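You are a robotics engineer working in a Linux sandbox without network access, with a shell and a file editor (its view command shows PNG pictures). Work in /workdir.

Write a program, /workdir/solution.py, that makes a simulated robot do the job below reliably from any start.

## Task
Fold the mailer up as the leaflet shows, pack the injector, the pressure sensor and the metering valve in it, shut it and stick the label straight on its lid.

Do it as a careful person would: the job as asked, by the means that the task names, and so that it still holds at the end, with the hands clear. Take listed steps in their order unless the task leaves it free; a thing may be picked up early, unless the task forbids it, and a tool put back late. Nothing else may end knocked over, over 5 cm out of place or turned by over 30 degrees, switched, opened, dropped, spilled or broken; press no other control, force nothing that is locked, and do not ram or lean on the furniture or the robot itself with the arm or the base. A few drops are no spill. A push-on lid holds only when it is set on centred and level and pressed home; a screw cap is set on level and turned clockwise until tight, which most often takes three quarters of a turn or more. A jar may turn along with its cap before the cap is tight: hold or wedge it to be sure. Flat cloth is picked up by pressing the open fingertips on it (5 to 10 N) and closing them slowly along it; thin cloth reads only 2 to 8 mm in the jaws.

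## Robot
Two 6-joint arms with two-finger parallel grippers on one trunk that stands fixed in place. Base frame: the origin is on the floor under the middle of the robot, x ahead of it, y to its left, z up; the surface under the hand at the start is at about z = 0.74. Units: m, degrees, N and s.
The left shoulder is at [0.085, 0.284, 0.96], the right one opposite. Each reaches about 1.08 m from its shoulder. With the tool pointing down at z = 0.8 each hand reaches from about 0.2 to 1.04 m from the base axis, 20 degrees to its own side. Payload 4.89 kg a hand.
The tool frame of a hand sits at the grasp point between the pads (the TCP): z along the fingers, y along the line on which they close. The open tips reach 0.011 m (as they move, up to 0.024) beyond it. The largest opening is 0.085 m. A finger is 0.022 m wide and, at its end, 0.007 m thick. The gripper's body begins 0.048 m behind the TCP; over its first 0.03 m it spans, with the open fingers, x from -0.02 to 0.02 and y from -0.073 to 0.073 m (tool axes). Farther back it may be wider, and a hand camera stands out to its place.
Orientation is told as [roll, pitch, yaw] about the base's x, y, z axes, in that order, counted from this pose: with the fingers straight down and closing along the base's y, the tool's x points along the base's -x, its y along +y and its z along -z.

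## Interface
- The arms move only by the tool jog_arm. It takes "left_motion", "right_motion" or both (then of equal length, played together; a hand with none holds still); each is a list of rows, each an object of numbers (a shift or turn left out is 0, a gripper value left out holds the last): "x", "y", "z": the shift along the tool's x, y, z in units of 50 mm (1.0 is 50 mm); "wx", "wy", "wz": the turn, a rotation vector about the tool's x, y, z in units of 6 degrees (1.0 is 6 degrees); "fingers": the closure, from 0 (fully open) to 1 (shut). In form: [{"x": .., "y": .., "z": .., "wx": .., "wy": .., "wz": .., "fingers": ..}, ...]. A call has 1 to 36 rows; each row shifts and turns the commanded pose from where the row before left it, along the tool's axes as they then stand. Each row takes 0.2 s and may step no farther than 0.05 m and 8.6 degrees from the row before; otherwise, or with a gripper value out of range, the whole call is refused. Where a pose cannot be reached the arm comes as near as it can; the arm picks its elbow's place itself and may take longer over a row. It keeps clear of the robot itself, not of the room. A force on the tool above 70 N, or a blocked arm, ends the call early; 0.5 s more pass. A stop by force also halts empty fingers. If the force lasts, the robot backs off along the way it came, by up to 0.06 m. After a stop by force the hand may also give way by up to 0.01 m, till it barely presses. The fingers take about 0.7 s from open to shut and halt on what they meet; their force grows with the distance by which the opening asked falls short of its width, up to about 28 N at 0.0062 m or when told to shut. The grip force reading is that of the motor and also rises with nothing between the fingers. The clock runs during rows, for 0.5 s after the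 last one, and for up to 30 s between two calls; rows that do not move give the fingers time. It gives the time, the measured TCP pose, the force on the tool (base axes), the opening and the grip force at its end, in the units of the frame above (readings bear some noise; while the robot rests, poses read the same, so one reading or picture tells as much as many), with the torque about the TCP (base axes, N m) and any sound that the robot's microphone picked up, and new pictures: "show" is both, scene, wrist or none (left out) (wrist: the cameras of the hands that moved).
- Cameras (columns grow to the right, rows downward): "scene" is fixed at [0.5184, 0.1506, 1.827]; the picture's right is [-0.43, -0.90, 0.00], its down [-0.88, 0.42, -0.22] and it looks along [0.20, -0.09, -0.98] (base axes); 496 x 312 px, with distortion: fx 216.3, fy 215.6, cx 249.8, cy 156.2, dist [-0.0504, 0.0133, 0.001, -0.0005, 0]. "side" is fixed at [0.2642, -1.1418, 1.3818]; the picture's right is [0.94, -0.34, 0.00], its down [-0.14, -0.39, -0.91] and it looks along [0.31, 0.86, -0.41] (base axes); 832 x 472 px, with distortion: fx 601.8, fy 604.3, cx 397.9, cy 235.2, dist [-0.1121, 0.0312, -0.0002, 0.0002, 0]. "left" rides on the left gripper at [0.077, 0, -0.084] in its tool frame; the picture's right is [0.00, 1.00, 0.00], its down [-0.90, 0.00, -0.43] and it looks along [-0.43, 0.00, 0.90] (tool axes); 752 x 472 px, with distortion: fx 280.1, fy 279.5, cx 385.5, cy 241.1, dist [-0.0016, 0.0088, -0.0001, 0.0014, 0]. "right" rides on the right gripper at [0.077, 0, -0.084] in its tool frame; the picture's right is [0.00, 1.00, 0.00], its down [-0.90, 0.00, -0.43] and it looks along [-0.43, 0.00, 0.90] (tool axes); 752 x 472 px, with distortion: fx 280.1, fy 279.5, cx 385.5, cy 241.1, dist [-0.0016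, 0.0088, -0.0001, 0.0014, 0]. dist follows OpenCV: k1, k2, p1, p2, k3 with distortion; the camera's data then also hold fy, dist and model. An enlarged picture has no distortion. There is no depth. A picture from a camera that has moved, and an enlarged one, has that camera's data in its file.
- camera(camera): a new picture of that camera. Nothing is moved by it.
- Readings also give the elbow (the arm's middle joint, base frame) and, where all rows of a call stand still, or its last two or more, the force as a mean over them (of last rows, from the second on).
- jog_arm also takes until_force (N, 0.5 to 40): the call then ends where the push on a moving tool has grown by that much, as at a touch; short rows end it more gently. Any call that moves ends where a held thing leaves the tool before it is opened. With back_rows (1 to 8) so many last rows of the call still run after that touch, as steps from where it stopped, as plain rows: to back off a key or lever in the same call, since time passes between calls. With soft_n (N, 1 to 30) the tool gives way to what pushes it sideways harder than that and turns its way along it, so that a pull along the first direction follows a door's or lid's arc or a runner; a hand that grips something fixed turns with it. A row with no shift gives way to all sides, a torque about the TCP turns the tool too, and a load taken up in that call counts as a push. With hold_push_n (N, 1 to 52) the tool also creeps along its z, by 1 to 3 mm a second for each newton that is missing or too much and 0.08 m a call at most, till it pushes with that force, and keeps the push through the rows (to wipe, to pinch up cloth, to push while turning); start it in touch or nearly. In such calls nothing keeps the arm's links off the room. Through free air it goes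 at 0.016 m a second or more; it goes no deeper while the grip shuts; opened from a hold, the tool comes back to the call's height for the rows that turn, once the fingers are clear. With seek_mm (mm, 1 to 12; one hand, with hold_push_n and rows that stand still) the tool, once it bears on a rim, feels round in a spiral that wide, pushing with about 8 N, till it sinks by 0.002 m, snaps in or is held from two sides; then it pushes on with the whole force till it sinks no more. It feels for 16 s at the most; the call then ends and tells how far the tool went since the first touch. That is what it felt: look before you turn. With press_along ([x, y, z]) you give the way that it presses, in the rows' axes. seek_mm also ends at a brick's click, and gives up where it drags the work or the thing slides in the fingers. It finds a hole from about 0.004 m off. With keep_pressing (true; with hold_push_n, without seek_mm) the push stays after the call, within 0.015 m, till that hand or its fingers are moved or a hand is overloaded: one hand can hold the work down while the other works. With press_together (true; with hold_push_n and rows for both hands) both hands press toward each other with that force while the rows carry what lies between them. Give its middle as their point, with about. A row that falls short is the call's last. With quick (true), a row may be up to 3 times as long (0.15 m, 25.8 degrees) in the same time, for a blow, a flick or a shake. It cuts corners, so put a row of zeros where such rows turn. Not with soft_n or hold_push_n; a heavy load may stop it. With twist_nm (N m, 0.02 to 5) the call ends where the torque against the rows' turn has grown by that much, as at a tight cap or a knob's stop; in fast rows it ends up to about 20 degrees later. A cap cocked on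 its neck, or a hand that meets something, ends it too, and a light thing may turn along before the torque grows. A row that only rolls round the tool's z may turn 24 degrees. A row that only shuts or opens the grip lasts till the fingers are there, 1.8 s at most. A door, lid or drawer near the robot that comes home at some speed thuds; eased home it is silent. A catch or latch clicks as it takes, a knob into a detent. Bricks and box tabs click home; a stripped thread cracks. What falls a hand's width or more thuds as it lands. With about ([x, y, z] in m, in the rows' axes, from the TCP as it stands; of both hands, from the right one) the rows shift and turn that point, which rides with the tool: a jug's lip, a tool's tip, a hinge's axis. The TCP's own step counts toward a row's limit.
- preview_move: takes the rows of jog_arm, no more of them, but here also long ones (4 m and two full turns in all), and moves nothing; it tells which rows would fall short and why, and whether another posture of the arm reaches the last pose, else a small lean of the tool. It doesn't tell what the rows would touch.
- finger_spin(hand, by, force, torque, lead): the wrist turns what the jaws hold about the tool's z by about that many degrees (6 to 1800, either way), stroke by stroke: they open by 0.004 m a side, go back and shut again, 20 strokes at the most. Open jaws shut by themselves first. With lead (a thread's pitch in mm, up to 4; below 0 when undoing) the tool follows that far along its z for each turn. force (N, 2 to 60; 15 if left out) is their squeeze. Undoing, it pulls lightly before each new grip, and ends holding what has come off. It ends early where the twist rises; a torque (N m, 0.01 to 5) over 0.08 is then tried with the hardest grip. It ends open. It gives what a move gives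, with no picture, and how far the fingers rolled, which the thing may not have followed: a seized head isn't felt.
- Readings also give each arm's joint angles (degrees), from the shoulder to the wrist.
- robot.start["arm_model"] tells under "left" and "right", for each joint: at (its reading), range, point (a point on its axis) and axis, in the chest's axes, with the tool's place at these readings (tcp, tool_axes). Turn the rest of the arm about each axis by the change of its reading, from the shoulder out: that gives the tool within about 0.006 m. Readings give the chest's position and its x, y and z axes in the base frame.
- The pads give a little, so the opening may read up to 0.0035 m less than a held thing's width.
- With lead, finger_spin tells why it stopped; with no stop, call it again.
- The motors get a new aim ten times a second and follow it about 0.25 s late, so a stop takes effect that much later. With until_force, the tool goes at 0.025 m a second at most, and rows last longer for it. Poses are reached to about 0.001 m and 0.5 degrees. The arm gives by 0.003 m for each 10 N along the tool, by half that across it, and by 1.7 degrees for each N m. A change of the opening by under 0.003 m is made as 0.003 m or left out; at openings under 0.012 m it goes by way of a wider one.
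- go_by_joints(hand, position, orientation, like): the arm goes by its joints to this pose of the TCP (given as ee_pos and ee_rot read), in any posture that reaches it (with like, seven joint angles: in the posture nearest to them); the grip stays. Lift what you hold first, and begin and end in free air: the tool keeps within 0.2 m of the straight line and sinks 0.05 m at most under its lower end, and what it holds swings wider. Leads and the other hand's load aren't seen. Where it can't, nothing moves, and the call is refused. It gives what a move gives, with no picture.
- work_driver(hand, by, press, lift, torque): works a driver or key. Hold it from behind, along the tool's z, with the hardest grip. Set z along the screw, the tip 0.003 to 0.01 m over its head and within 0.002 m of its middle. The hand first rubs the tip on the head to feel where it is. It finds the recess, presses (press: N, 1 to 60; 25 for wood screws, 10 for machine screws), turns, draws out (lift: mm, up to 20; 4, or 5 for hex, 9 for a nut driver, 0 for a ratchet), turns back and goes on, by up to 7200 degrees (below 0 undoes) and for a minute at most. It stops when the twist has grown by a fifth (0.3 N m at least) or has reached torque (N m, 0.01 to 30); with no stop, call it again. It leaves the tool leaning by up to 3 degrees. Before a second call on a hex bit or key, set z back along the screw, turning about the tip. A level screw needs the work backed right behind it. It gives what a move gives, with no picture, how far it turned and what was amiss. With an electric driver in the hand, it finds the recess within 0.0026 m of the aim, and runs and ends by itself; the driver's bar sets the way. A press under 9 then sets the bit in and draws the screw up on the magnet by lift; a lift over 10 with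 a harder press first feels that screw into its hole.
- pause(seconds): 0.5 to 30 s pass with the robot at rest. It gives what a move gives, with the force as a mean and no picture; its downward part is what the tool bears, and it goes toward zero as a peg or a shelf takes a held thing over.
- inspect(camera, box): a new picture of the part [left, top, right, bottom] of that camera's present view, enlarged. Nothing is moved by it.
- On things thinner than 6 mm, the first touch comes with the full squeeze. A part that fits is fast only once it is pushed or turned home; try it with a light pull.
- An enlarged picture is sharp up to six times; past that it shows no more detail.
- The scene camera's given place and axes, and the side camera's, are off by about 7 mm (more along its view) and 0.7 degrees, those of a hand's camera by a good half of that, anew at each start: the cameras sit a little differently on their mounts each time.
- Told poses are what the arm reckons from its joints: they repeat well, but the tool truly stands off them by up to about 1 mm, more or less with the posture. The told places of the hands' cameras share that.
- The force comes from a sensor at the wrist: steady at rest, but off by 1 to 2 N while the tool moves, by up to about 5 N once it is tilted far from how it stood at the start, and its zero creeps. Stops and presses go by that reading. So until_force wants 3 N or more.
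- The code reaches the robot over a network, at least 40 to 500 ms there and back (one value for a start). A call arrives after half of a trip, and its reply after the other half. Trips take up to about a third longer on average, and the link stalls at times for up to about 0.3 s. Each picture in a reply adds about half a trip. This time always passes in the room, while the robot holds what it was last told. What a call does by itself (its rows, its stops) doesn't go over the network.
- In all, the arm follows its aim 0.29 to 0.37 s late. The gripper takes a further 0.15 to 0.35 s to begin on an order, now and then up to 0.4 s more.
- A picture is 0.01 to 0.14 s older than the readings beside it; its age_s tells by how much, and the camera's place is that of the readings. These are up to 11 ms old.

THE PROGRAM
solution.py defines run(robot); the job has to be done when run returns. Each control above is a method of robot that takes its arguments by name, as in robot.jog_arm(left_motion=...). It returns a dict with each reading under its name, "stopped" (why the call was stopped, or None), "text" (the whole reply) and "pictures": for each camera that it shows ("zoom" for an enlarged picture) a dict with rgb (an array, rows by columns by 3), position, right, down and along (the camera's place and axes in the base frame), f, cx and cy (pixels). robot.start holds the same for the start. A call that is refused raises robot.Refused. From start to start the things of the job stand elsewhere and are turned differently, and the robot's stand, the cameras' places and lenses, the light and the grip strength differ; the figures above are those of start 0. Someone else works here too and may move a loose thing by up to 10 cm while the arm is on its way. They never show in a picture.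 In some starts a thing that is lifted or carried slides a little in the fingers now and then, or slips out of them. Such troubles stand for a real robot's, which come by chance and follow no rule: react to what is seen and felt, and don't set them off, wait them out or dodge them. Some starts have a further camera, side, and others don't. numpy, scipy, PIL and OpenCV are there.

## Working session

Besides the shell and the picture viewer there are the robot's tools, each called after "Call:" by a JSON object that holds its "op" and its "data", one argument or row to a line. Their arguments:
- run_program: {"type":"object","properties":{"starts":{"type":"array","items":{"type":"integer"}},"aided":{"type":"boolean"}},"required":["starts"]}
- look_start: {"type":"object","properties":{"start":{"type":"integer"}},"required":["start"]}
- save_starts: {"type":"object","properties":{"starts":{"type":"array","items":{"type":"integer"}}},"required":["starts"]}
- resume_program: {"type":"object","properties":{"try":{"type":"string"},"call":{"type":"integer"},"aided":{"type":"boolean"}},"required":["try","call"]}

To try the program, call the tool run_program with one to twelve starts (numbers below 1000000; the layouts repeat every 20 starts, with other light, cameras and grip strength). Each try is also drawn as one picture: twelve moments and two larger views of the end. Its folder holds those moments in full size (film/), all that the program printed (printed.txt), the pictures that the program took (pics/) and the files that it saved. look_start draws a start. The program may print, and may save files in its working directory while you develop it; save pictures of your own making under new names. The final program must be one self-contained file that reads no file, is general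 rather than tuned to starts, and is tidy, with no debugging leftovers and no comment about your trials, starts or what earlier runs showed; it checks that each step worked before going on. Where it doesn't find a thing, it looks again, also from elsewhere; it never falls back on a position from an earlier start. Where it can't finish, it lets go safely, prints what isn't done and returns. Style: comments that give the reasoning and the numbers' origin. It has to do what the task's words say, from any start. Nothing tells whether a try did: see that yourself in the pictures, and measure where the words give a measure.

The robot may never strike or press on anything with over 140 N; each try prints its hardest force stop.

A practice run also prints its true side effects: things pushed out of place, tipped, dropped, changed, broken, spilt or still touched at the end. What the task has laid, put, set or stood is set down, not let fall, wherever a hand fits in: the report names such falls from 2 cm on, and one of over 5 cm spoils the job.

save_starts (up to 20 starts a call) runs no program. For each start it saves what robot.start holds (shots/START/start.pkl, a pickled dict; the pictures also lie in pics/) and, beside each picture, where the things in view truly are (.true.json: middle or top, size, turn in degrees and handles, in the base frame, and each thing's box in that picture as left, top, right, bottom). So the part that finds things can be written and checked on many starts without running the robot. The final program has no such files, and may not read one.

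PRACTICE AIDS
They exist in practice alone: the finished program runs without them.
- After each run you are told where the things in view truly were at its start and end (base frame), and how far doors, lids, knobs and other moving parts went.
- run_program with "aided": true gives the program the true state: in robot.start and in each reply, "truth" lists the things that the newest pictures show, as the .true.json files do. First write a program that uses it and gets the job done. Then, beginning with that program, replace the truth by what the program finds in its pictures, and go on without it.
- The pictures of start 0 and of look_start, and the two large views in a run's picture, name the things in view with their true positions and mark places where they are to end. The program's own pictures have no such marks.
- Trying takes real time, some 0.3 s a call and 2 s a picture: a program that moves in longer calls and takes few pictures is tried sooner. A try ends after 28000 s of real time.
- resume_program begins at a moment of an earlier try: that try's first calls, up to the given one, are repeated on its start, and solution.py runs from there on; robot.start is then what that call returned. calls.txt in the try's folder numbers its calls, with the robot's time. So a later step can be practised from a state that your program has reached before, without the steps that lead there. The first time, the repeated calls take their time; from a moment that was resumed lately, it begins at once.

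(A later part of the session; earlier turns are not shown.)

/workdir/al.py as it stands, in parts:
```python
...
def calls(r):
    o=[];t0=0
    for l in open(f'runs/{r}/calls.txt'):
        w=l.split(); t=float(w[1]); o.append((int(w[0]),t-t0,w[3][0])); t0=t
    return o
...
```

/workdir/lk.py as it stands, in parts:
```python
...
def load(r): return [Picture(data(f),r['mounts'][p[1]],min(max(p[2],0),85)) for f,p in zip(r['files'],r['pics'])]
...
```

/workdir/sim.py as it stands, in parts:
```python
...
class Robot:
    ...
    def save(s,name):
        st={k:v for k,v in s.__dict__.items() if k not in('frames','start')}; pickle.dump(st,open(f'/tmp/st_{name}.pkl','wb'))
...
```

Call:
{"op": "run_program", "data": {
  "starts": [2115,2203,2300,2401,2502,2604,2705,2807,2910,3014],
  "aided": false
}}

```text
start 2115: the program ran to its end; ended at 636 s after 328 calls; force stops 0; side effects: none; picture: runs/078_start2115/film.png
truly, at the start (base frame, m): mailer middle [0.694, -0.107, 0.741], turned -113.0 degrees; injector middle [0.678, 0.172, 0.75], turned -86.0 degrees; mailer inside top [0.697, -0.108, 0.743], turned -113.0 degrees; pressure sensor middle [0.77, 0.187, 0.752], turned -61.0 degrees; metering valve middle [0.632, 0.306, 0.751], turned 126.0 degrees; label middle [0.802, -0.405, 0.816], turned -76.0 degrees; mailer right front ear middle [0.578, -0.189, 0.741], turned to -0.0 degrees (shut 90.0, open 0.0); mailer right inner wall middle [0.619, -0.28, 0.741], turned to 0.0 degrees (shut 90.0, open 0.0); mailer right wall top middle [0.631, -0.253, 0.741], turned to 0.0 degrees (shut 90.0, open 0.0); mailer right outer wall middle [0.643, -0.226, 0.741], turned to -0.0 degrees (shut 90.0, open 0.0); mailer left inner wall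 middle [0.768, 0.067, 0.741], turned to 0.0 degrees (shut 90.0, open 0.0); mailer left front ear middle [0.673, 0.034, 0.741], turned to -0.0 degrees (shut 90.0, open 0.0); mailer left wall top middle [0.757, 0.04, 0.741], turned to -0.0 degrees (shut 90.0, open 0.0); mailer front wall middle [0.625, -0.077, 0.741], turned to 0.0 degrees (shut 90.0, open 0.0); mailer left outer wall middle [0.745, 0.013, 0.741], turned to -0.0 degrees (shut 90.0, open 0.0); mailer right back ear middle [0.714, -0.247, 0.741], turned to 0.0 degrees (shut 90.0, open 0.0)
truly, at the end (base frame, m): mailer middle [0.612, -0.055, 0.741], turned -90.0 degrees; injector middle [0.595, -0.048, 0.753], turned 91.0 degrees; mailer inside top [0.616, -0.055, 0.743], turned -90.0 degrees; pressure sensor middle [0.63, -0.008, 0.755], turned 89.0 degrees; metering valve middle [0.634, -0.1, 0.754], turned 85.0 degrees; label middle [0.612, -0.076, 0.794], turned -90.0 degrees; mailer lid middle [0.612, -0.055, 0.792], turned to 91.5 degrees (shut 90.0, open 0.0); mailer right wall top middle [0.611, -0.155, 0.794], turned to 93.4 degrees (shut 90.0, open 0.0); mailer back wall middle [0.66, -0.055, 0.768], turned to 91.3 degrees (shut 90.0, open 0.0); mailer right lid wing middle [0.612, -0.146, 0.773], turned to 91.3 degrees (shut 90.0, open 0.0); mailer left wall top middle [0.612, 0.046, 0.794], turned to 92.5 degrees (shut 90.0, open 0.0); mailer right inner wall middle [0.611, -0.151, 0.768], turned to 85.8 degrees (shut 90.0, open 0.0); mailer right back ear middle [0.639, -0.155, 0.766], turned to 89.4 degrees (shut 90.0, open 0.0); mailer tuck flap middle [0.565, -0.054, 0.767], turned to 88.0 degrees (shut 90.0, open 0.0); mailer front wall middle [0.562, -0.054, 0.768], turned to 89.2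 degrees (shut 90.0, open 0.0); mailer right outer wall middle [0.611, -0.158, 0.768], turned to 89.5 degrees (shut 90.0, open 0.0)
truly, parts that move: mailer right front ear turns from 90 (shut) to 0 (open) degrees: -0 at the start, -8.9 to 172 on the way, 89.4 at the end; mailer right inner wall turns from 90 (shut) to 0 (open) degrees: 0 at the start, 0 to 109.9 on the way, 85.8 at the end; mailer right wall top turns from 90 (shut) to 0 (open) degrees: 0 at the start, -0.1 to 94.2 on the way, 93.4 at the end; mailer right outer wall turns from 90 (shut) to 0 (open) degrees: -0 at the start, -0 to 102.8 on the way, 89.5 at the end; mailer left inner wall turns from 90 (shut) to 0 (open) degrees: 0 at the start, 0 to 109.2 on the way, 86.7 at the end; mailer left front ear turns from 90 (shut) to 0 (open) degrees: -0 at the start, -8.9 to 172 on the way, 89.4 at the end; mailer left wall top turns from 90 (shut) to 0 (open) degrees: -0 at the start, -0.1 to 95.6 on the way, 92.5 at the end; mailer front wall turns from 90 (shut) to 0 (open) degrees: 0 at the start, -0.1 to 139.8 on the way, 89.2 at the end
Done.

start 2203: the program ran to its end; ended at 646 s after 322 calls; force stops 0; side effects: none; picture: runs/078_start2203/film.png
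truly, at the start (base frame, m): mailer middle [0.639, -0.01, 0.741], turned -90.0 degrees; injector middle [0.6, 0.29, 0.75], turned -108.0 degrees; mailer inside top [0.643, -0.01, 0.743], turned -90.0 degrees; pressure sensor middle [0.748, 0.36, 0.752], turned -87.0 degrees; metering valve middle [0.754, 0.174, 0.751], turned 171.0 degrees; label middle [0.682, -0.4, 0.816], turned -100.0 degrees; mailer right front ear middle [0.565, -0.132, 0.741], turned to -0.0 degrees (shut 90.0, open 0.0); mailer right outer wall middle [0.639, -0.14, 0.741], turned to -0.0 degrees (shut 90.0, open 0.0); mailer right wall top middle [0.639, -0.17, 0.741], turned to 0.0 degrees (shut 90.0, open 0.0); mailer right inner wall middle [0.64, -0.199, 0.741], turned to 0.0 degrees (shut 90.0, open 0.0); mailer front wall middle [0.563, -0.011, 0.741], turned to 0.0 degrees (shut 90.0, open 0.0); mailer right back ear middle [0.713, -0.131, 0.741], turned to 0.0 degrees (shut 90.0, open 0.0); mailer left inner wall middle [0.638, 0.178, 0.741], turned to 0.0 degrees (shut 90.0, open 0.0); mailer left wall top middle [0.638, 0.149, 0.741], turned to -0.0 degrees (shut 90.0, open 0.0); mailer left front ear middle [0.564, 0.11, 0.741], turned to -0.0 degrees (shut 90.0, open 0.0); mailer left outer wall middle [0.638, 0.12, 0.741], turned to -0.0 degrees (shut 90.0, open 0.0)
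truly, at the end (base frame, m): mailer middle [0.561, -0.04, 0.741], turned -89.0 degrees; injector middle [0.543, -0.033, 0.753], turned 91.0 degrees; mailer inside top [0.565, -0.04, 0.743], turned -89.0 degrees; pressure sensor middle [0.579, 0.01, 0.755], turned 90.0 degrees; metering valve middle [0.581, -0.087, 0.754], turned 87.0 degrees; label middle [0.562, -0.061, 0.794], turned -90.0 degrees; mailer lid middle [0.561, -0.04, 0.792], turned to 91.5 degrees (shut 90.0, open 0.0); mailer right wall top middle [0.562, -0.14, 0.794], turned to 93.5 degrees (shut 90.0, open 0.0); mailer back wall middle [0.609, -0.04, 0.768], turned to 91.3 degrees (shut 90.0, open 0.0); mailer right lid wing middle [0.563, -0.132, 0.773], turned to 92.2 degrees (shut 90.0, open 0.0); mailer left wall top middle [0.56, 0.06, 0.794], turned to 92.4 degrees (shut 90.0, open 0.0); mailer right inner wall middle [0.562, -0.137, 0.768], turned to 85.7 degrees (shut 90.0, open 0.0); mailer right back ear middle [0.589, -0.14, 0.766], turned to 89.4 degrees (shut 90.0, open 0.0); mailer tuck flap middle [0.515, -0.041, 0.767], turned to 88.0 degrees (shut 90.0, open 0.0); mailer front wall middle [0.512, -0.041, 0.768], turned to 89.2 degrees (shut 90.0, open 0.0); mailer right outer wall middle [0.562, -0.144, 0.768], turned to 89.5 degrees (shut 90.0, open 0.0)
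truly, parts that move: mailer right front ear turns from 90 (shut) to 0 (open) degrees: -0 at the start, -7.1 to 172 on the way, 89.4 at the end; mailer right outer wall turns from 90 (shut) to 0 (open) degrees: -0 at the start, -0 to 103.1 on the way, 89.5 at the end; mailer right wall top turns from 90 (shut) to 0 (open) degrees: 0 at the start, -0.1 to 97.8 on the way, 93.5 at the end; mailer right inner wall turns from 90 (shut) to 0 (open) degrees: 0 at the start, 0 to 106.4 on the way, 85.7 at the end; mailer front wall turns from 90 (shut) to 0 (open) degrees: 0 at the start, -0.2 to 138.7 on the way, 89.2 at the end; mailer right back ear turns from 90 (shut) to 0 (open) degrees: 0 at the start, -1 to 172 on the way, 89.4 at the end; mailer left inner wall turns from 90 (shut) to 0 (open) degrees: 0 at the start, 0 to 109.2 on the way, 86.8 at the end; mailer left wall top turns from 90 (shut) to 0 (open) degrees: -0 at the start, -0.1 to 94 on the way, 92.4 at the end
Done.

start 2300: the program ran to its end; ended at 629 s after 310 calls; force stops 0; side effects: none; picture: runs/078_start2300/film.png
truly, at the start (base frame, m): mailer middle [0.696, -0.059, 0.741], turned -68.0 degrees; injector middle [0.6, 0.353, 0.75], turned -89.0 degrees; mailer inside top [0.699, -0.057, 0.743], turned -68.0 degrees; pressure sensor middle [0.658, 0.332, 0.752], turned -83.0 degrees; metering valve middle [0.841, 0.285, 0.751], turned 125.0 degrees; label middle [0.64, -0.403, 0.816], turned -81.0 degrees; mailer front wall middle [0.626, -0.087, 0.741], turned to 0.0 degrees (shut 90.0, open 0.0); mailer right front ear middle [0.673, -0.199, 0.741], turned to -0.0 degrees (shut 90.0, open 0.0); mailer left front ear middle [0.581, 0.025, 0.741],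 turned to -0.0 degrees (shut 90.0, open 0.0); mailer right outer wall middle [0.745, -0.179, 0.741], turned to -0.0 degrees (shut 90.0, open 0.0); mailer left inner wall middle [0.624, 0.116, 0.741], turned to 0.0 degrees (shut 90.0, open 0.0); mailer left outer wall middle [0.646, 0.061, 0.741], turned to -0.0 degrees (shut 90.0, open 0.0); mailer right wall top middle [0.756, -0.207, 0.741], turned to 0.0 degrees (shut 90.0, open 0.0); mailer left wall top middle [0.635, 0.089, 0.741], turned to -0.0 degrees (shut 90.0, open 0.0); mailer back wall middle [0.766, -0.03, 0.741], turned to -0.0 degrees (shut 90.0, open 0.0); mailer right inner wall middle [0.767, -0.234, 0.741], turned to 0.0 degrees (shut 90.0, open 0.0)
truly, at the end (base frame, m): mailer middle [0.56, 0.001, 0.741], turned -90.0 degrees; injector middle [0.545, 0.013, 0.753], turned 91.0 degrees; mailer inside top [0.564, 0.001, 0.743], turned -90.0 degrees; pressure sensor middle [0.579, 0.051, 0.755], turned 89.0 degrees; metering valve middle [0.581, -0.041, 0.754], turned 84.0 degrees; label middle [0.563, -0.021, 0.794], turned -89.0 degrees; mailer lid middle [0.561, 0.001, 0.792], turned to 91.5 degrees (shut 90.0, open 0.0); mailer right wall top middle [0.561, -0.099, 0.794], turned to 93.4 degrees (shut 90.0, open 0.0); mailer back wall middle [0.609, 0.002, 0.768], turned to 91.3 degrees (shut 90.0, open 0.0); mailer right lid wing middle [0.562, -0.091, 0.773], turned to 90.7 degrees (shut 90.0, open 0.0); mailer left wall top middle [0.56, 0.101, 0.794], turned to 93.4 degrees (shut 90.0, open 0.0); mailer right inner wall middle [0.561, -0.095, 0.768], turned to 85.8 degrees (shut 90.0, open 0.0); mailer right back ear middle [0.589, -0.099, 0.766], turned to 89.4 degrees (shut 90.0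, open 0.0); mailer right outer wall middle [0.561, -0.102, 0.768], turned to 89.5 degrees (shut 90.0, open 0.0); mailer tuck flap middle [0.514, 0.001, 0.767], turned to 88.0 degrees (shut 90.0, open 0.0); mailer front wall middle [0.511, 0.001, 0.768], turned to 89.1 degrees (shut 90.0, open 0.0)
truly, parts that move: mailer front wall turns from 90 (shut) to 0 (open) degrees: 0 at the start, -0.1 to 139.8 on the way, 89.1 at the end; mailer right front ear turns from 90 (shut) to 0 (open) degrees: -0 at the start, -8.6 to 172 on the way, 89.4 at the end; mailer left front ear turns from 90 (shut) to 0 (open) degrees: -0 at the start, -8.7 to 172 on the way, 89.4 at the end; mailer right outer wall turns from 90 (shut) to 0 (open) degrees: -0 at the start, -0 to 103 on the way, 89.5 at the end; mailer left inner wall turns from 90 (shut) to 0 (open) degrees: 0 at the start, 0 to 109.2 on the way, 85.8 at the end; mailer left outer wall turns from 90 (shut) to 0 (open) degrees: -0 at the start, -0 to 102.7 on the way, 89.5 at the end; mailer right wall top turns from 90 (shut) to 0 (open) degrees: 0 at the start, -0.2 to 94.2 on the way, 93.4 at the end; mailer left wall top turns from 90 (shut) to 0 (open) degrees: -0 at the start, -0.1 to 96 on the way, 93.4 at the end
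Done.

start 2401: the program ran to its end; ended at 699 s after 360 calls; force stops 0; side effects: none; picture: runs/078_start2401/film.png
truly, at the start (base frame, m): mailer middle [0.742, -0.08, 0.741], turned 108.0 degrees; injector middle [0.574, 0.266, 0.75], turned -98.0 degrees; mailer inside top [0.738, -0.081, 0.743], turned 108.0 degrees; pressure sensor middle [0.671, 0.196, 0.752], turned -80.0 degrees; metering valve middle [0.78, 0.262, 0.751], turned -55.0 degrees; label middle [0.67, -0.344, 0.816], turned -114.0 degrees; mailer left lid wing middle [0.633, -0.232, 0.741], turned to 0.0 degrees (shut 90.0, open 0.0); mailer lid middle [0.6, -0.126, 0.741], turned to -0.0 degrees (shut 90.0, open 0.0); mailer left back ear middle [0.709, -0.218, 0.741], turned to 0.0 degrees (shut 90.0, open 0.0); mailer tuck flap middle [0.533, -0.147, 0.741], turned to -0.0 degrees (shut 90.0, open 0.0); label feeder middle [0.718, -0.365, 0.777], turned -114.0 degrees; mailer back wall middle [0.67, -0.103, 0.741], turned to -0.0 degrees (shut 90.0, open 0.0); mailer right inner wall middle [0.684, 0.1, 0.741], turned to 0.0 degrees (shut 90.0, open 0.0); mailer left outer wall middle [0.782, -0.204, 0.741], turned to -0.0 degrees (shut 90.0, open 0.0); mailer left wall top middle [0.791, -0.232, 0.741], turned to -0.0 degrees (shut 90.0, open 0.0); mailer right wall top middle [0.693, 0.072, 0.741], turned to 0.0 degrees (shut 90.0, open 0.0)
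truly, at the end (base frame, m): mailer middle [0.56, 0.015, 0.741], turned -92.0 degrees; injector middle [0.545, 0.021, 0.753], turned 88.0 degrees; mailer inside top [0.564, 0.015, 0.743], turned -92.0 degrees; pressure sensor middle [0.58, 0.064, 0.755], turned 87.0 degrees; metering valve middle [0.579, -0.033, 0.754], turned 86.0 degrees; label middle [0.563, -0.005, 0.794], turned -91.0 degrees; mailer lid middle [0.561, 0.015, 0.792], turned to 91.5 degrees (shut 90.0, open 0.0); mailer right wall top middle [0.558, -0.085, 0.794], turned to 93.3 degrees (shut 90.0, open 0.0); mailer back wall middle [0.609, 0.014, 0.768], turned to 91.3 degrees (shut 90.0, open 0.0); mailer right lid wing middle [0.559, -0.076, 0.773], turned to 92.4 degrees (shut 90.0, open 0.0); mailer left wall top middle [0.563, 0.116, 0.794], turned to 93.3 degrees (shut 90.0, open 0.0); mailer right inner wall middle [0.558, -0.081, 0.768], turned to 85.9 degrees (shut 90.0, open 0.0); mailer right back ear middle [0.585, -0.085, 0.766], turned to 89.4 degrees (shut 90.0, open 0.0); mailer tuck flap middle [0.514, 0.017, 0.767], turned to 88.0 degrees (shut 90.0, open 0.0); mailer front wall middle [0.511, 0.017, 0.768], turned to 89.2 degrees (shut 90.0, open 0.0); mailer right outer wall middle [0.558, -0.088, 0.768], turned to 89.5 degrees (shut 90.0, open 0.0)
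truly, parts that move: mailer left lid wing turns from 90 (shut) to 0 (open) degrees: 0 at the start, -1.5 to 172 on the way, 88.8 at the end; mailer lid turns from 90 (shut) to 0 (open) degrees: -0 at the start, -65.1 to 91.5 on the way, 91.5 at the end; mailer left back ear turns from 90 (shut) to 0 (open) degrees: 0 at the start, -4.8 to 170.9 on the way, 89.4 at the end; mailer tuck flap turns from 90 (shut) to 0 (open) degrees: -0 at the start, -0 to 132.7 on the way, 88 at the end; mailer back wall turns from 90 (shut) to 0 (open) degrees: -0 at the start, -0.2 to 137.4 on the way, 91.3 at the end; mailer right inner wall turns from 90 (shut) to 0 (open) degrees: 0 at the start, 0 to 109.9 on the way, 85.9 at the end; mailer left outer wall turns from 90 (shut) to 0 (open) degrees: -0 at the start, -0 to 102.8 on the way, 89.5 at the end; mailer left wall top turns from 90 (shut) to 0 (open) degrees: -0 at the start, -0.1 to 95.8 on the way, 93.3 at the end
Done.

start 2502: the program ran to its end; ended at 609 s after 315 calls; force stops 0; side effects: none; picture: runs/078_start2502/film.png
truly, at the start (base frame, m): mailer middle [0.631, -0.063, 0.741], turned -127.0 degrees; injector middle [0.581, 0.357, 0.75], turned -78.0 degrees; mailer inside top [0.634, -0.066, 0.743], turned -127.0 degrees; pressure sensor middle [0.812, 0.304, 0.752], turned -105.0 degrees; metering valve middle [0.538, 0.199, 0.751], turned 110.0 degrees; label middle [0.734, -0.348, 0.816], turned -104.0 degrees; mailer right back ear middle [0.616, -0.205, 0.741], turned to 0.0 degrees (shut 90.0, open 0.0); mailer right outer wall middle [0.552, -0.167, 0.741], turned to -0.0 degrees (shut 90.0, open 0.0); mailer right lid wing middle [0.683, -0.243, 0.741],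 turned to 0.0 degrees (shut 90.0, open 0.0); mailer right wall top middle [0.534, -0.191, 0.741], turned to 0.0 degrees (shut 90.0, open 0.0); mailer back wall middle [0.691, -0.109, 0.741], turned to -0.0 degrees (shut 90.0, open 0.0); mailer right inner wall middle [0.516, -0.214, 0.741], turned to 0.0 degrees (shut 90.0, open 0.0); mailer lid middle [0.75, -0.154, 0.741], turned to -0.0 degrees (shut 90.0, open 0.0); mailer right front ear middle [0.498, -0.115, 0.741], turned to -0.0 degrees (shut 90.0, open 0.0); mailer front wall middle [0.571, -0.018, 0.741], turned to 0.0 degrees (shut 90.0, open 0.0); mailer tuck flap middle [0.806, -0.196, 0.741], turned to -0.0 degrees (shut 90.0, open 0.0)
truly, at the end (base frame, m): mailer middle [0.559, -0.055, 0.741], turned -91.0 degrees; injector middle [0.542, -0.046, 0.753], turned 90.0 degrees; mailer inside top [0.563, -0.055, 0.743], turned -91.0 degrees; pressure sensor middle [0.583, -0.001, 0.755], turned 89.0 degrees; metering valve middle [0.577, -0.101, 0.754], turned 86.0 degrees; label middle [0.563, -0.076, 0.794], turned -93.0 degrees; mailer lid middle [0.559, -0.055, 0.792], turned to 91.5 degrees (shut 90.0, open 0.0); mailer right wall top middle [0.557, -0.155, 0.794], turned to 93.2 degrees (shut 90.0, open 0.0); mailer back wall middle [0.607, -0.056, 0.768], turned to 91.3 degrees (shut 90.0, open 0.0); mailer right lid wing middle [0.558, -0.147, 0.773], turned to 89.9 degrees (shut 90.0, open 0.0); mailer left wall top middle [0.561, 0.046, 0.794], turned to 91.9 degrees (shut 90.0, open 0.0); mailer right inner wall middle [0.557, -0.151, 0.768], turned to 86.0 degrees (shut 90.0, open 0.0); mailer right back ear middle [0.585, -0.155, 0.766], turned to 89.4 degrees (shut 90.0, open 0.0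); mailer right outer wall middle [0.557, -0.158, 0.768], turned to 89.5 degrees (shut 90.0, open 0.0); mailer tuck flap middle [0.513, -0.054, 0.767], turned to 88.0 degrees (shut 90.0, open 0.0); mailer front wall middle [0.51, -0.054, 0.768], turned to 89.1 degrees (shut 90.0, open 0.0)
truly, parts that move: mailer right back ear turns from 90 (shut) to 0 (open) degrees: 0 at the start, -1 to 171.3 on the way, 89.4 at the end; mailer right outer wall turns from 90 (shut) to 0 (open) degrees: -0 at the start, -0 to 102.2 on the way, 89.5 at the end; mailer right lid wing turns from 90 (shut) to 0 (open) degrees: 0 at the start, 0 to 172 on the way, 89.9 at the end; mailer right wall top turns from 90 (shut) to 0 (open) degrees: 0 at the start, -0.1 to 94.4 on the way, 93.2 at the end; mailer back wall turns from 90 (shut) to 0 (open) degrees: -0 at the start, -0.2 to 137 on the way, 91.3 at the end; mailer right inner wall turns from 90 (shut) to 0 (open) degrees: 0 at the start, 0 to 109.9 on the way, 86 at the end; mailer lid turns from 90 (shut) to 0 (open) degrees: -0 at the start, -64 to 91.5 on the way, 91.5 at the end; mailer right front ear turns from 90 (shut) to 0 (open) degrees: -0 at the start, -8.9 to 172 on the way, 89.4 at the end
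Done.

start 2604: the program ran to its end; ended at 706 s after 333 calls; force stops 0; side effects: none; picture: runs/078_start2604/film.png
truly, at the start (base frame, m): mailer middle [0.727, -0.049, 0.741], turned 39.0 degrees; injector middle [0.609, 0.351, 0.75], turned -82.0 degrees; mailer inside top [0.724, -0.046, 0.743], turned 39.0 degrees; pressure sensor middle [0.71, 0.345, 0.752], turned -57.0 degrees; metering valve middle [0.763, 0.199, 0.751], turned -158.0 degrees; label middle [0.736, -0.366, 0.816], turned -80.0 degrees; mailer left inner wall middle [0.58, -0.168, 0.741], turned to 0.0 degrees (shut 90.0, open 0.0); mailer left wall top middle [0.602, -0.149, 0.741], turned to -0.0 degrees (shut 90.0, open 0.0); mailer right lid wing middle [0.72, 0.137, 0.741], turned to 0.0 degrees (shut 90.0, open 0.0); mailer left outer wall middle [0.626, -0.131, 0.741], turned to -0.0 degrees (shut 90.0, open 0.0); mailer left front ear middle [0.679, -0.183, 0.741], turned to -0.0 degrees (shut 90.0, open 0.0); mailer tuck flap middle [0.589, 0.122, 0.741], turned to -0.0 degrees (shut 90.0, open 0.0); mailer left back ear middle [0.586, -0.067, 0.741], turned to 0.0 degrees (shut 90.0, open 0.0); mailer lid middle [0.633, 0.067, 0.741], turned to -0.0 degrees (shut 90.0, open 0.0); label feeder middle [0.788, -0.356, 0.777], turned -80.0 degrees; mailer left lid wing middle [0.547, -0.002, 0.741], turned to 0.0 degrees (shut 90.0, open 0.0)
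truly, at the end (base frame, m): mailer middle [0.561, -0.072, 0.741], turned -88.0 degrees; injector middle [0.547, -0.066, 0.753], turned 92.0 degrees; mailer inside top [0.565, -0.072, 0.743], turned -88.0 degrees; pressure sensor middle [0.588, -0.016, 0.755], turned 111.0 degrees; metering valve middle [0.584, -0.118, 0.754], turned 88.0 degrees; label middle [0.562, -0.092, 0.794], turned -88.0 degrees; mailer lid middle [0.562, -0.072, 0.792], turned to 91.5 degrees (shut 90.0, open 0.0); mailer right wall top middle [0.564, -0.172, 0.794], turned to 92.3 degrees (shut 90.0, open 0.0); mailer back wall middle [0.61, -0.07, 0.768], turned to 91.3 degrees (shut 90.0, open 0.0); mailer right lid wing middle [0.565, -0.163, 0.773], turned to 91.4 degrees (shut 90.0, open 0.0); mailer left wall top middle [0.558, 0.028, 0.794], turned to 91.7 degrees (shut 90.0, open 0.0); mailer right inner wall middle [0.564, -0.168, 0.768], turned to 87.0 degrees (shut 90.0, open 0.0); mailer right back ear middle [0.592, -0.171, 0.766], turned to 89.4 degrees (shut 90.0, open 0.0); mailer tuck flap middle [0.515, -0.073, 0.767], turned to 88.0 degrees (shut 90.0, open 0.0); mailer front wall middle [0.512, -0.073, 0.768], turned to 89.1 degrees (shut 90.0, open 0.0); mailer right outer wall middle [0.565, -0.175, 0.768], turned to 89.5 degrees (shut 90.0, open 0.0)
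truly, parts that move: mailer left inner wall turns from 90 (shut) to 0 (open) degrees: 0 at the start, 0 to 109.2 on the way, 87.6 at the end; mailer left wall top turns from 90 (shut) to 0 (open) degrees: -0 at the start, -0.1 to 93 on the way, 91.7 at the end; mailer right lid wing turns from 90 (shut) to 0 (open) degrees: 0 at the start, 0 to 172 on the way, 91.4 at the end; mailer left outer wall turns from 90 (shut) to 0 (open) degrees: -0 at the start, -0 to 102.7 on the way, 89.5 at the end; mailer left front ear turns from 90 (shut) to 0 (open) degrees: -0 at the start, -9.4 to 172 on the way, 89.4 at the end; mailer tuck flap turns from 90 (shut) to 0 (open) degrees: -0 at the start, -0 to 125.5 on the way, 88 at the end; mailer left back ear turns from 90 (shut) to 0 (open) degrees: 0 at the start, -3.5 to 172 on the way, 89.4 at the end; mailer lid turns from 90 (shut) to 0 (open) degrees: -0 at the start, -65.2 to 91.5 on the way, 91.5 at the end
Done.

start 2705: the program ran to its end; ended at 686 s after 357 calls; force stops 0; side effects: none; picture: runs/078_start2705/film.png
truly, at the start (base frame, m): mailer middle [0.689, -0.063, 0.741], turned 173.0 degrees; injector middle [0.571, 0.244, 0.75], turned -115.0 degrees; mailer inside top [0.689, -0.067, 0.743], turned 173.0 degrees; pressure sensor middle [0.728, 0.224, 0.752], turned -123.0 degrees; metering valve middle [0.842, 0.051, 0.751], turned 0.0 degrees; label middle [0.838, -0.481, 0.816], turned -83.0 degrees; mailer tuck flap middle [0.661, -0.281, 0.741], turned to -0.0 degrees (shut 90.0, open 0.0); mailer right lid wing middle [0.56, -0.197, 0.741], turned to 0.0 degrees (shut 90.0, open 0.0); mailer lid middle [0.67, -0.211, 0.741], turned to -0.0 degrees (shut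 90.0, open 0.0); mailer right front ear middle [0.579, 0.026, 0.741], turned to -0.0 degrees (shut 90.0, open 0.0); mailer right back ear middle [0.56, -0.121, 0.741], turned to 0.0 degrees (shut 90.0, open 0.0); mailer back wall middle [0.68, -0.138, 0.741], turned to -0.0 degrees (shut 90.0, open 0.0); mailer right inner wall middle [0.502, -0.039, 0.741], turned to -0.0 degrees (shut 90.0, open 0.0); mailer left lid wing middle [0.78, -0.226, 0.741], turned to 0.0 degrees (shut 90.0, open 0.0); mailer right wall top middle [0.531, -0.042, 0.741], turned to -0.0 degrees (shut 90.0, open 0.0); mailer right outer wall middle [0.56, -0.046, 0.741], turned to -0.0 degrees (shut 90.0, open 0.0)
truly, at the end (base frame, m): mailer middle [0.558, -0.052, 0.741], turned -92.0 degrees; injector middle [0.542, -0.044, 0.753], turned 88.0 degrees; mailer inside top [0.562, -0.052, 0.743], turned -92.0 degrees; pressure sensor middle [0.578, 0.003, 0.755], turned 87.0 degrees; metering valve middle [0.576, -0.1, 0.754], turned 86.0 degrees; label middle [0.558, -0.072, 0.794], turned -92.0 degrees; mailer lid middle [0.559, -0.052, 0.792], turned to 91.5 degrees (shut 90.0, open 0.0); mailer right wall top middle [0.554, -0.152, 0.794], turned to 93.5 degrees (shut 90.0, open 0.0); mailer back wall middle [0.607, -0.054, 0.768], turned to 91.3 degrees (shut 90.0, open 0.0); mailer right lid wing middle [0.555, -0.143, 0.773], turned to 92.3 degrees (shut 90.0, open 0.0); mailer left wall top middle [0.563, 0.049, 0.794], turned to 92.6 degrees (shut 90.0, open 0.0); mailer right inner wall middle [0.554, -0.148, 0.768], turned to 85.7 degrees (shut 90.0, open 0.0); mailer right back ear middle [0.581, -0.153, 0.766], turned to 89.4 degrees (shut 90.0, open 0.0); mailer tuck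 flap middle [0.512, -0.05, 0.767], turned to 88.0 degrees (shut 90.0, open 0.0); mailer front wall middle [0.509, -0.049, 0.768], turned to 89.2 degrees (shut 90.0, open 0.0); mailer right outer wall middle [0.554, -0.155, 0.768], turned to 89.5 degrees (shut 90.0, open 0.0)
truly, parts that move: mailer tuck flap turns from 90 (shut) to 0 (open) degrees: -0 at the start, -0 to 128.1 on the way, 88 at the end; mailer right lid wing turns from 90 (shut) to 0 (open) degrees: 0 at the start, 0 to 172 on the way, 92.3 at the end; mailer lid turns from 90 (shut) to 0 (open) degrees: -0 at the start, -65.1 to 91.5 on the way, 91.5 at the end; mailer right front ear turns from 90 (shut) to 0 (open) degrees: -0 at the start, -8.7 to 172 on the way, 89.4 at the end; mailer right back ear turns from 90 (shut) to 0 (open) degrees: 0 at the start, -0.9 to 172 on the way, 89.4 at the end; mailer back wall turns from 90 (shut) to 0 (open) degrees: -0 at the start, -0.2 to 137.4 on the way, 91.3 at the end; mailer right inner wall turns from 90 (shut) to 0 (open) degrees: -0 at the start, -0 to 110 on the way, 85.7 at the end; mailer left lid wing turns from 90 (shut) to 0 (open) degrees: 0 at the start, -0.8 to 172 on the way, 88.9 at the end
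Done.

start 2807: the program ran to its end; ended at 625 s after 309 calls; force stops 0; side effects: none; picture: runs/078_start2807/film.png
truly, at the start (base frame, m): mailer middle [0.647, 0.069, 0.741], turned -89.0 degrees; injector middle [0.57, 0.45, 0.75], turned -101.0 degrees; mailer inside top [0.651, 0.069, 0.743], turned -89.0 degrees; pressure sensor middle [0.668, 0.471, 0.752], turned -114.0 degrees; metering valve middle [0.704, 0.317, 0.751], turned -140.0 degrees; label middle [0.827, -0.267, 0.816], turned -93.0 degrees; mailer right front ear middle [0.576, -0.054, 0.741], turned to -0.0 degrees (shut 90.0, open 0.0); mailer right wall top middle [0.65, -0.091, 0.741], turned to 0.0 degrees (shut 90.0, open 0.0); mailer right outer wall middle [0.65, -0.061, 0.741], turned to -0.0 degrees (shut 90.0, open 0.0); mailer right inner wall middle [0.651, -0.12, 0.741], turned to 0.0 degrees (shut 90.0, open 0.0); mailer front wall middle [0.572, 0.067, 0.741], turned to 0.0 degrees (shut 90.0, open 0.0); mailer right back ear middle [0.724, -0.051, 0.741], turned to 0.0 degrees (shut 90.0, open 0.0); mailer left inner wall middle [0.644, 0.258, 0.741], turned to 0.0 degrees (shut 90.0, open 0.0); mailer back wall middle [0.723, 0.07, 0.741], turned to -0.0 degrees (shut 90.0, open 0.0); mailer left front ear middle [0.571, 0.188, 0.741], turned to -0.0 degrees (shut 90.0, open 0.0); mailer left wall top middle [0.644, 0.229, 0.741], turned to -0.0 degrees (shut 90.0, open 0.0)
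truly, at the end (base frame, m): mailer middle [0.56, -0.045, 0.741], turned -90.0 degrees; injector middle [0.543, -0.039, 0.753], turned 90.0 degrees; mailer inside top [0.564, -0.045, 0.743], turned -90.0 degrees; pressure sensor middle [0.577, 0.007, 0.755], turned 89.0 degrees; metering valve middle [0.58, -0.091, 0.754], turned 87.0 degrees; label middle [0.559, -0.065, 0.794], turned -90.0 degrees; mailer lid middle [0.56, -0.045, 0.792], turned to 91.5 degrees (shut 90.0, open 0.0); mailer right wall top middle [0.561, -0.145, 0.794], turned to 93.5 degrees (shut 90.0, open 0.0); mailer back wall middle [0.608, -0.045, 0.768], turned to 91.3 degrees (shut 90.0, open 0.0); mailer right lid wing middle [0.561, -0.137, 0.773], turned to 91.6 degrees (shut 90.0, open 0.0); mailer left wall top middle [0.559, 0.055, 0.794], turned to 93.2 degrees (shut 90.0, open 0.0); mailer right inner wall middle [0.561, -0.141, 0.768], turned to 85.7 degrees (shut 90.0, open 0.0); mailer right back ear middle [0.588, -0.145, 0.766], turned to 89.4 degrees (shut 90.0, open 0.0); mailer right outer wall middle [0.561, -0.149, 0.768], turned to 89.5 degrees (shut 90.0, open 0.0); mailer tuck flap middle [0.514, -0.045, 0.767], turned to 88.0 degrees (shut 90.0, open 0.0); mailer front wall middle [0.511, -0.045, 0.768], turned to 89.2 degrees (shut 90.0, open 0.0)
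truly, parts that move: mailer right front ear turns from 90 (shut) to 0 (open) degrees: -0 at the start, -9.6 to 172 on the way, 89.4 at the end; mailer right wall top turns from 90 (shut) to 0 (open) degrees: 0 at the start, -0.1 to 94.4 on the way, 93.5 at the end; mailer right outer wall turns from 90 (shut) to 0 (open) degrees: -0 at the start, -0 to 103 on the way, 89.5 at the end; mailer right inner wall turns from 90 (shut) to 0 (open) degrees: 0 at the start, 0 to 109.9 on the way, 85.7 at the end; mailer front wall turns from 90 (shut) to 0 (open) degrees: 0 at the start, -0.2 to 140.1 on the way, 89.2 at the end; mailer right back ear turns from 90 (shut) to 0 (open) degrees: 0 at the start, -0.9 to 172 on the way, 89.4 at the end; mailer left inner wall turns from 90 (shut) to 0 (open) degrees: 0 at the start, 0 to 109 on the way, 86 at the end; mailer back wall turns from 90 (shut) to 0 (open) degrees: -0 at the start, -0.2 to 137.7 on the way, 91.3 at the end
Done.

start 2910: the program ran to its end; ended at 622 s after 321 calls; force stops 0; side effects: none; picture: runs/078_start2910/film.png
truly, at the start (base frame, m): mailer middle [0.668, 0.059, 0.742], turned -91.0 degrees; injector middle [0.629, 0.309, 0.751], turned -85.0 degrees; mailer inside top [0.672, 0.059, 0.743], turned -91.0 degrees; pressure sensor middle [0.876, 0.312, 0.752], turned -126.0 degrees; metering valve middle [0.76, 0.317, 0.751], turned -41.0 degrees; label middle [0.813, -0.259, 0.816], turned -67.0 degrees; label feeder middle [0.862, -0.239, 0.777], turned -67.0 degrees; mailer right inner wall middle [0.663, -0.13, 0.742], turned to -0.0 degrees (shut 90.0, open 0.0); mailer right wall top middle [0.664, -0.101, 0.742], turned to -0.0 degrees (shut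 90.0, open 0.0); mailer right outer wall middle [0.665, -0.071, 0.742], turned to 0.0 degrees (shut 90.0, open 0.0); mailer right back ear middle [0.739, -0.064, 0.742], turned to -0.0 degrees (shut 90.0, open 0.0); mailer left inner wall middle [0.673, 0.248, 0.741], turned to 0.0 degrees (shut 90.0, open 0.0); mailer right front ear middle [0.591, -0.06, 0.741], turned to 0.0 degrees (shut 90.0, open 0.0); mailer right lid wing middle [0.815, -0.056, 0.742], turned to -0.0 degrees (shut 90.0, open 0.0); mailer left wall top middle [0.672, 0.219, 0.741], turned to -0.0 degrees (shut 90.0, open 0.0); mailer left outer wall middle [0.671, 0.189, 0.742], turned to -0.0 degrees (shut 90.0, open 0.0)
truly, at the end (base frame, m): mailer middle [0.61, -0.004, 0.741], turned -89.0 degrees; injector middle [0.596, 0.001, 0.753], turned 90.0 degrees; mailer inside top [0.614, -0.004, 0.743], turned -89.0 degrees; pressure sensor middle [0.63, 0.05, 0.755], turned 90.0 degrees; metering valve middle [0.633, -0.053, 0.754], turned 87.0 degrees; label middle [0.613, -0.025, 0.794], turned -92.0 degrees; mailer lid middle [0.611, -0.004, 0.792], turned to 91.5 degrees (shut 90.0, open 0.0); mailer right wall top middle [0.612, -0.104, 0.794], turned to 93.5 degrees (shut 90.0, open 0.0); mailer back wall middle [0.659, -0.004, 0.768], turned to 91.3 degrees (shut 90.0, open 0.0); mailer right lid wing middle [0.612, -0.096, 0.773], turned to 90.8 degrees (shut 90.0, open 0.0); mailer left wall top middle [0.609, 0.096, 0.794], turned to 93.0 degrees (shut 90.0, open 0.0); mailer right inner wall middle [0.611, -0.101, 0.768], turned to 85.7 degrees (shut 90.0, open 0.0); mailer right back ear middle [0.639, -0.104, 0.766], turned to 89.4 degrees (shut 90.0, open 0.0); mailer tuck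 flap middle [0.564, -0.005, 0.767], turned to 88.0 degrees (shut 90.0, open 0.0); mailer front wall middle [0.561, -0.005, 0.768], turned to 89.2 degrees (shut 90.0, open 0.0); mailer right outer wall middle [0.612, -0.108, 0.768], turned to 89.5 degrees (shut 90.0, open 0.0)
truly, parts that move: mailer right inner wall turns from 90 (shut) to 0 (open) degrees: -0 at the start, -0 to 109.7 on the way, 85.7 at the end; mailer right wall top turns from 90 (shut) to 0 (open) degrees: -0 at the start, -0.1 to 94.2 on the way, 93.5 at the end; mailer right outer wall turns from 90 (shut) to 0 (open) degrees: 0 at the start, 0 to 102.4 on the way, 89.5 at the end; mailer right back ear turns from 90 (shut) to 0 (open) degrees: -0 at the start, -1.1 to 172 on the way, 89.4 at the end; mailer left inner wall turns from 90 (shut) to 0 (open) degrees: 0 at the start, 0 to 109.1 on the way, 86.2 at the end; mailer right front ear turns from 90 (shut) to 0 (open) degrees: 0 at the start, -9.5 to 172 on the way, 89.4 at the end; mailer right lid wing turns from 90 (shut) to 0 (open) degrees: -0 at the start, -0 to 172 on the way, 90.8 at the end; mailer left wall top turns from 90 (shut) to 0 (open) degrees: -0 at the start, -0.1 to 95.1 on the way, 93 at the end
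Done.

start 3014: the program ran to its end; ended at 633 s after 345 calls; force stops 0; side effects: none; picture: runs/078_start3014/film.png
truly, at the start (base frame, m): mailer middle [0.715, -0.007, 0.741], turned -85.0 degrees; injector middle [0.649, 0.325, 0.75], turned -84.0 degrees; mailer inside top [0.719, -0.007, 0.743], turned -85.0 degrees; pressure sensor middle [0.802, 0.307, 0.752], turned -74.0 degrees; metering valve middle [0.89, 0.216, 0.751], turned -115.0 degrees; label middle [0.722, -0.403, 0.816], turned -114.0 degrees; mailer left inner wall middle [0.7, 0.181, 0.741], turned to 0.0 degrees (shut 90.0, open 0.0); mailer left wall top middle [0.702, 0.152, 0.741], turned to -0.0 degrees (shut 90.0, open 0.0); mailer left front ear middle [0.631, 0.107, 0.741], turned to -0.0 degrees (shut 90.0, open 0.0); mailer left outer wall middle [0.704, 0.122, 0.741], turned to -0.0 degrees (shut 90.0, open 0.0); mailer right front ear middle [0.651, -0.134, 0.741], turned to -0.0 degrees (shut 90.0, open 0.0); mailer front wall middle [0.64, -0.013, 0.741], turned to 0.0 degrees (shut 90.0, open 0.0); mailer left back ear middle [0.779, 0.119, 0.741], turned to 0.0 degrees (shut 90.0, open 0.0); mailer right outer wall middle [0.725, -0.137, 0.741], turned to -0.0 degrees (shut 90.0, open 0.0); mailer right wall top middle [0.728, -0.167, 0.741], turned to 0.0 degrees (shut 90.0, open 0.0); mailer right inner wall middle [0.73, -0.195, 0.741], turned to 0.0 degrees (shut 90.0, open 0.0)
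truly, at the end (base frame, m): mailer middle [0.659, 0.001, 0.741], turned -89.0 degrees; injector middle [0.644, 0.013, 0.753], turned 91.0 degrees; mailer inside top [0.663, 0.001, 0.743], turned -89.0 degrees; pressure sensor middle [0.678, 0.052, 0.755], turned 90.0 degrees; metering valve middle [0.681, -0.046, 0.754], turned 87.0 degrees; label middle [0.66, -0.02, 0.794], turned -89.0 degrees; mailer lid middle [0.66, 0.001, 0.792], turned to 91.5 degrees (shut 90.0, open 0.0); mailer right wall top middle [0.661, -0.1, 0.794], turned to 93.5 degrees (shut 90.0, open 0.0); mailer back wall middle [0.708, 0.002, 0.768], turned to 91.3 degrees (shut 90.0, open 0.0); mailer right lid wing middle [0.662, -0.091, 0.773], turned to 90.5 degrees (shut 90.0, open 0.0); mailer left wall top middle [0.658, 0.101, 0.794], turned to 93.6 degrees (shut 90.0, open 0.0); mailer right inner wall middle [0.661, -0.096, 0.768], turned to 85.7 degrees (shut 90.0, open 0.0); mailer right back ear middle [0.688, -0.099, 0.766], turned to 89.4 degrees (shut 90.0, open 0.0); mailer tuck flap middle [0.613, 0.0, 0.767], turned to 88.0 degrees (shut 90.0, open 0.0); mailer right outer wall middle [0.661, -0.103, 0.768], turned to 89.5 degrees (shut 90.0, open 0.0); mailer front wall middle [0.61, 0.0, 0.768], turned to 89.2 degrees (shut 90.0, open 0.0)
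truly, parts that move: mailer left inner wall turns from 90 (shut) to 0 (open) degrees: 0 at the start, 0 to 108.7 on the way, 85.6 at the end; mailer left wall top turns from 90 (shut) to 0 (open) degrees: -0 at the start, -0.1 to 96.2 on the way, 93.6 at the end; mailer left front ear turns from 90 (shut) to 0 (open) degrees: -0 at the start, -8.3 to 172 on the way, 89.4 at the end; mailer left outer wall turns from 90 (shut) to 0 (open) degrees: -0 at the start, -0 to 101.8 on the way, 89.5 at the end; mailer right front ear turns from 90 (shut) to 0 (open) degrees: -0 at the start, -8.3 to 172 on the way, 89.4 at the end; mailer front wall turns from 90 (shut) to 0 (open) degrees: 0 at the start, -0.2 to 139.4 on the way, 89.2 at the end; mailer left back ear turns from 90 (shut) to 0 (open) degrees: 0 at the start, -2.7 to 172 on the way, 89.4 at the end; mailer right outer wall turns from 90 (shut) to 0 (open) degrees: -0 at the start, -0 to 102.2 on the way, 89.5 at the end
Done.
```

```bash
cd /workdir; cmp solution.py v/final_c.py && cmp solution.py runs/078_start2115/solution.py && echo same; grep -nE "open\(|DEV|#dev|truth|pickle|imwrite" solution.py; python3 - <<'E'
import glob, numpy as np
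from PIL import Image, ImageDraw
runs=sorted(glob.glob('runs/078_*'))
M=Image.new('RGB',(5*300,2*220))
for i,r in enumerate(runs):
    p=sorted(glob.glob(r+'/pics/*_left.png'))[-1]
    im=Image.open(p).convert('RGB').crop((235,60,535,280)); ImageDraw.Draw(im).text((4,4),r[-4:],fill='yellow')
    M.paste(im,(i%5*300,i//5*220))
M.save('ends_078.png')
def seq(r): return ''.join(l.split()[3][0] for l in open(r+'/calls.txt'))
for r in runs:
    s=seq(r)
    # runs of moves between pictures, from the end: label, lid, packing, wings, rolls
    import re
    g=[(len(m.group(1)),len(m.group(2))) for m in re.finditer('(j+)(c+)',s)]
    print(r[-4:], ' '.join(f"{a}{'c'*b}" for a,b in g[-43:]))
E
```

```text
same
2115 1cc 5cc 5cc 5cc 13cc 4c 3c 5c 3cc 4c 5c 3c 3cc 4c 3c 5cc 4c 20cc 4cc 4c 15c 8c 3cc 4c 7c 5c 3cc 2c 6c 7c 1cc 2c 6c 7c 1cc 2c 6c 7c 4c 9cc 1c 7c 11c
2203 10c 1cc 5cc 5cc 13cc 4c 3c 5c 3cc 4c 5c 3c 3cc 4c 3c 5cc 5c 22cc 4cc 4c 14c 7c 3cc 4c 7c 5c 3cc 2c 6c 7c 1cc 2c 6c 7c 1cc 2c 6c 7c 4c 9cc 1c 7c 11c
2300 10c 1cc 6cc 5cc 13cc 4c 3c 5c 3cc 4c 5c 3c 3cc 4c 3c 5cc 4c 21cc 4cc 4c 15c 7c 3cc 4c 7c 5c 3cc 2c 6c 7c 1cc 2c 6c 7c 1cc 2c 6c 7c 4c 9cc 1c 7c 11c
2401 5cc 5cc 5cc 5cc 13cc 4c 3c 5c 3cc 4c 5c 3c 3cc 4c 3c 5cc 4c 20cc 4cc 4c 14c 7c 3cc 4c 7c 5c 3cc 2c 6c 7c 1cc 2c 6c 7c 1cc 2c 6c 7c 4c 9cc 1c 7c 11c
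2502 1cc 5cc 5cc 5cc 13cc 4c 3c 5c 3cc 4c 5c 3c 3cc 4c 3c 5cc 4c 20cc 4cc 4c 15c 7c 3cc 4c 7c 5c 3cc 2c 6c 7c 1cc 2c 6c 7c 1cc 2c 6c 7c 4c 9cc 1c 7c 11c
2604 5cc 5cc 5cc 5cc 13cc 4c 3c 5c 3cc 4c 5c 3c 3cc 4c 3c 5cc 5c 24cc 4cc 4c 14c 7c 3cc 4c 7c 5c 3cc 2c 6c 7c 1cc 2c 6c 7c 1cc 2c 6c 7c 4c 9cc 1c 7c 11c
2705 5cc 5cc 5cc 5cc 13cc 4c 3c 5c 3cc 4c 5c 3c 3cc 4c 3c 5cc 4c 20cc 4cc 4c 15c 7c 3cc 4c 7c 5c 3cc 2c 6c 7c 1cc 2c 6c 7c 1cc 2c 6c 7c 4c 10cc 1c 7c 11c
2807 10c 1cc 5cc 5cc 13cc 4c 3c 5c 3cc 4c 5c 3c 3cc 4c 3c 5cc 4c 21cc 4cc 4c 15c 7c 3cc 4c 7c 5c 3cc 2c 6c 7c 1cc 2c 6c 7c 1cc 2c 6c 7c 4c 9cc 1c 7c 11c
2910 10c 1cc 5cc 5cc 13cc 4c 3c 5c 3cc 4c 5c 3c 3cc 4c 3c 5cc 4c 20cc 4cc 4c 15c 7c 3cc 4c 7c 5c 3cc 2c 6c 7c 1cc 2c 6c 7c 1cc 2c 6c 7c 4c 10cc 1c 7c 11c
3014 5cc 13cc 4c 3c 5c 3cc 4c 5c 3c 3cc 4c 3c 5cc 5c 21cc 4cc 4c 14c 7c 3cc 4c 7c 5c 3cc 2c 5c 1cc 2c 6c 7c 1cc 2c 6c 7c 1cc 2c 6c 7c 4c 9cc 1c 7c 11c
```

View /workdir/ends_078.png

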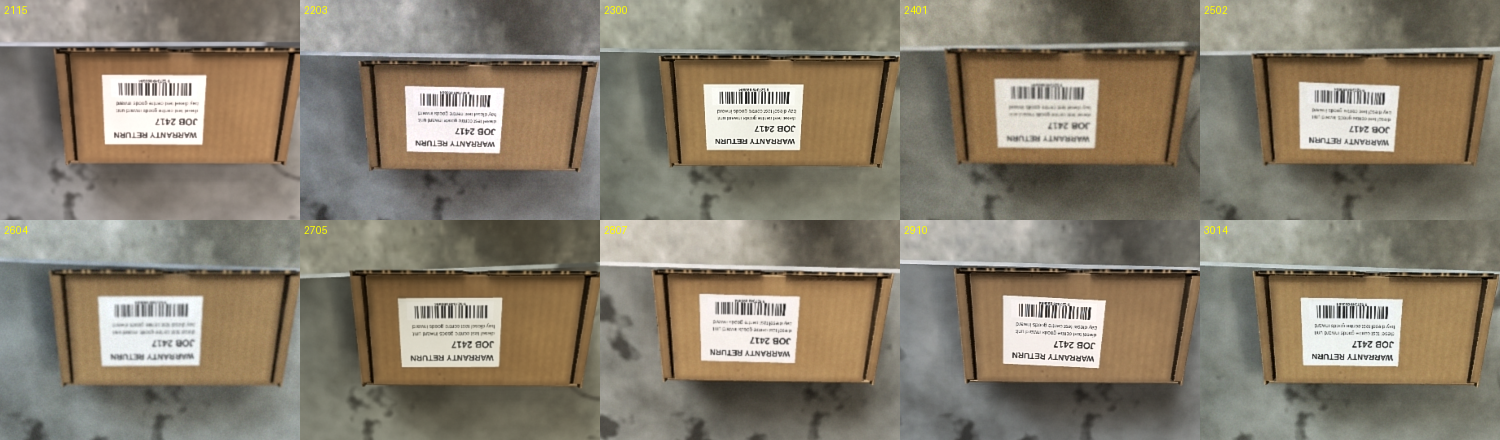

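```bash
cd /workdir && python3 - <<'E'
import glob, json, re, numpy as np
from PIL import Image, ImageDraw
r='runs/078_start3014'
ps=sorted(glob.glob(r+'/pics/*_left.png'))
sel=[]
for p in ps:
    d=json.load(open(p[:-4]+'.json')); pos=d.get('position')
    sel.append((p,np.round(pos,3)))
low=[i for i,(p,pos) in enumerate(sel) if pos[2]<0.94 and pos[1]>0.1]
for i in low: print(i,sel[i][0][-12:],sel[i][1])
low=low[-4:]
pick=[low[0],low[0]+1,low[1]]
M=Image.new('RGB',(3*500,314))
for k,i in enumerate(pick):
    im=Image.open(sel[i][0]).convert('RGB').resize((500,314)); ImageDraw.Draw(im).text((4,4),sel[i][0][-12:]+str(sel[i][1]),fill='yellow'); M.paste(im,(k*500,0))
M.save('retry_3014.png')
L=[l.split() for l in open(r+'/calls.txt')]
s=''.join(l[3][0] for l in L); i=s.rfind('ccjjcjjjjjcjcc')
print([(l[0],round(float(l[1])-float(k[1]),1),l[3][0]) for k,l in zip(L[i:],L[i+1:i+14])])
E
```

```text
5 025_left.png [0.635 0.41  0.924]
6 040_left.png [0.782 0.382 0.924]
7 056_left.png [0.86  0.137 0.924]
26 280_left.png [0.884 0.141 0.924]
29 293_left.png [0.93  0.211 0.923]
32 315_left.png [0.775 0.416 0.925]
35 337_left.png [0.655 0.467 0.925]
[('235', 0.1, 'c'), ('236', 4.2, 'j'), ('237', 1.7, 'j'), ('238', 0.0, 'c'), ('239', 1.3, 'j'), ('240', 2.2, 'j'), ('241', 2.1, 'j'), ('242', 2.3, 'j'), ('243', 2.5, 'j'), ('244', 0.0, 'c'), ('245', 2.3, 'j'), ('246', 0.1, 'c'), ('247', 0.2, 'c')]
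```

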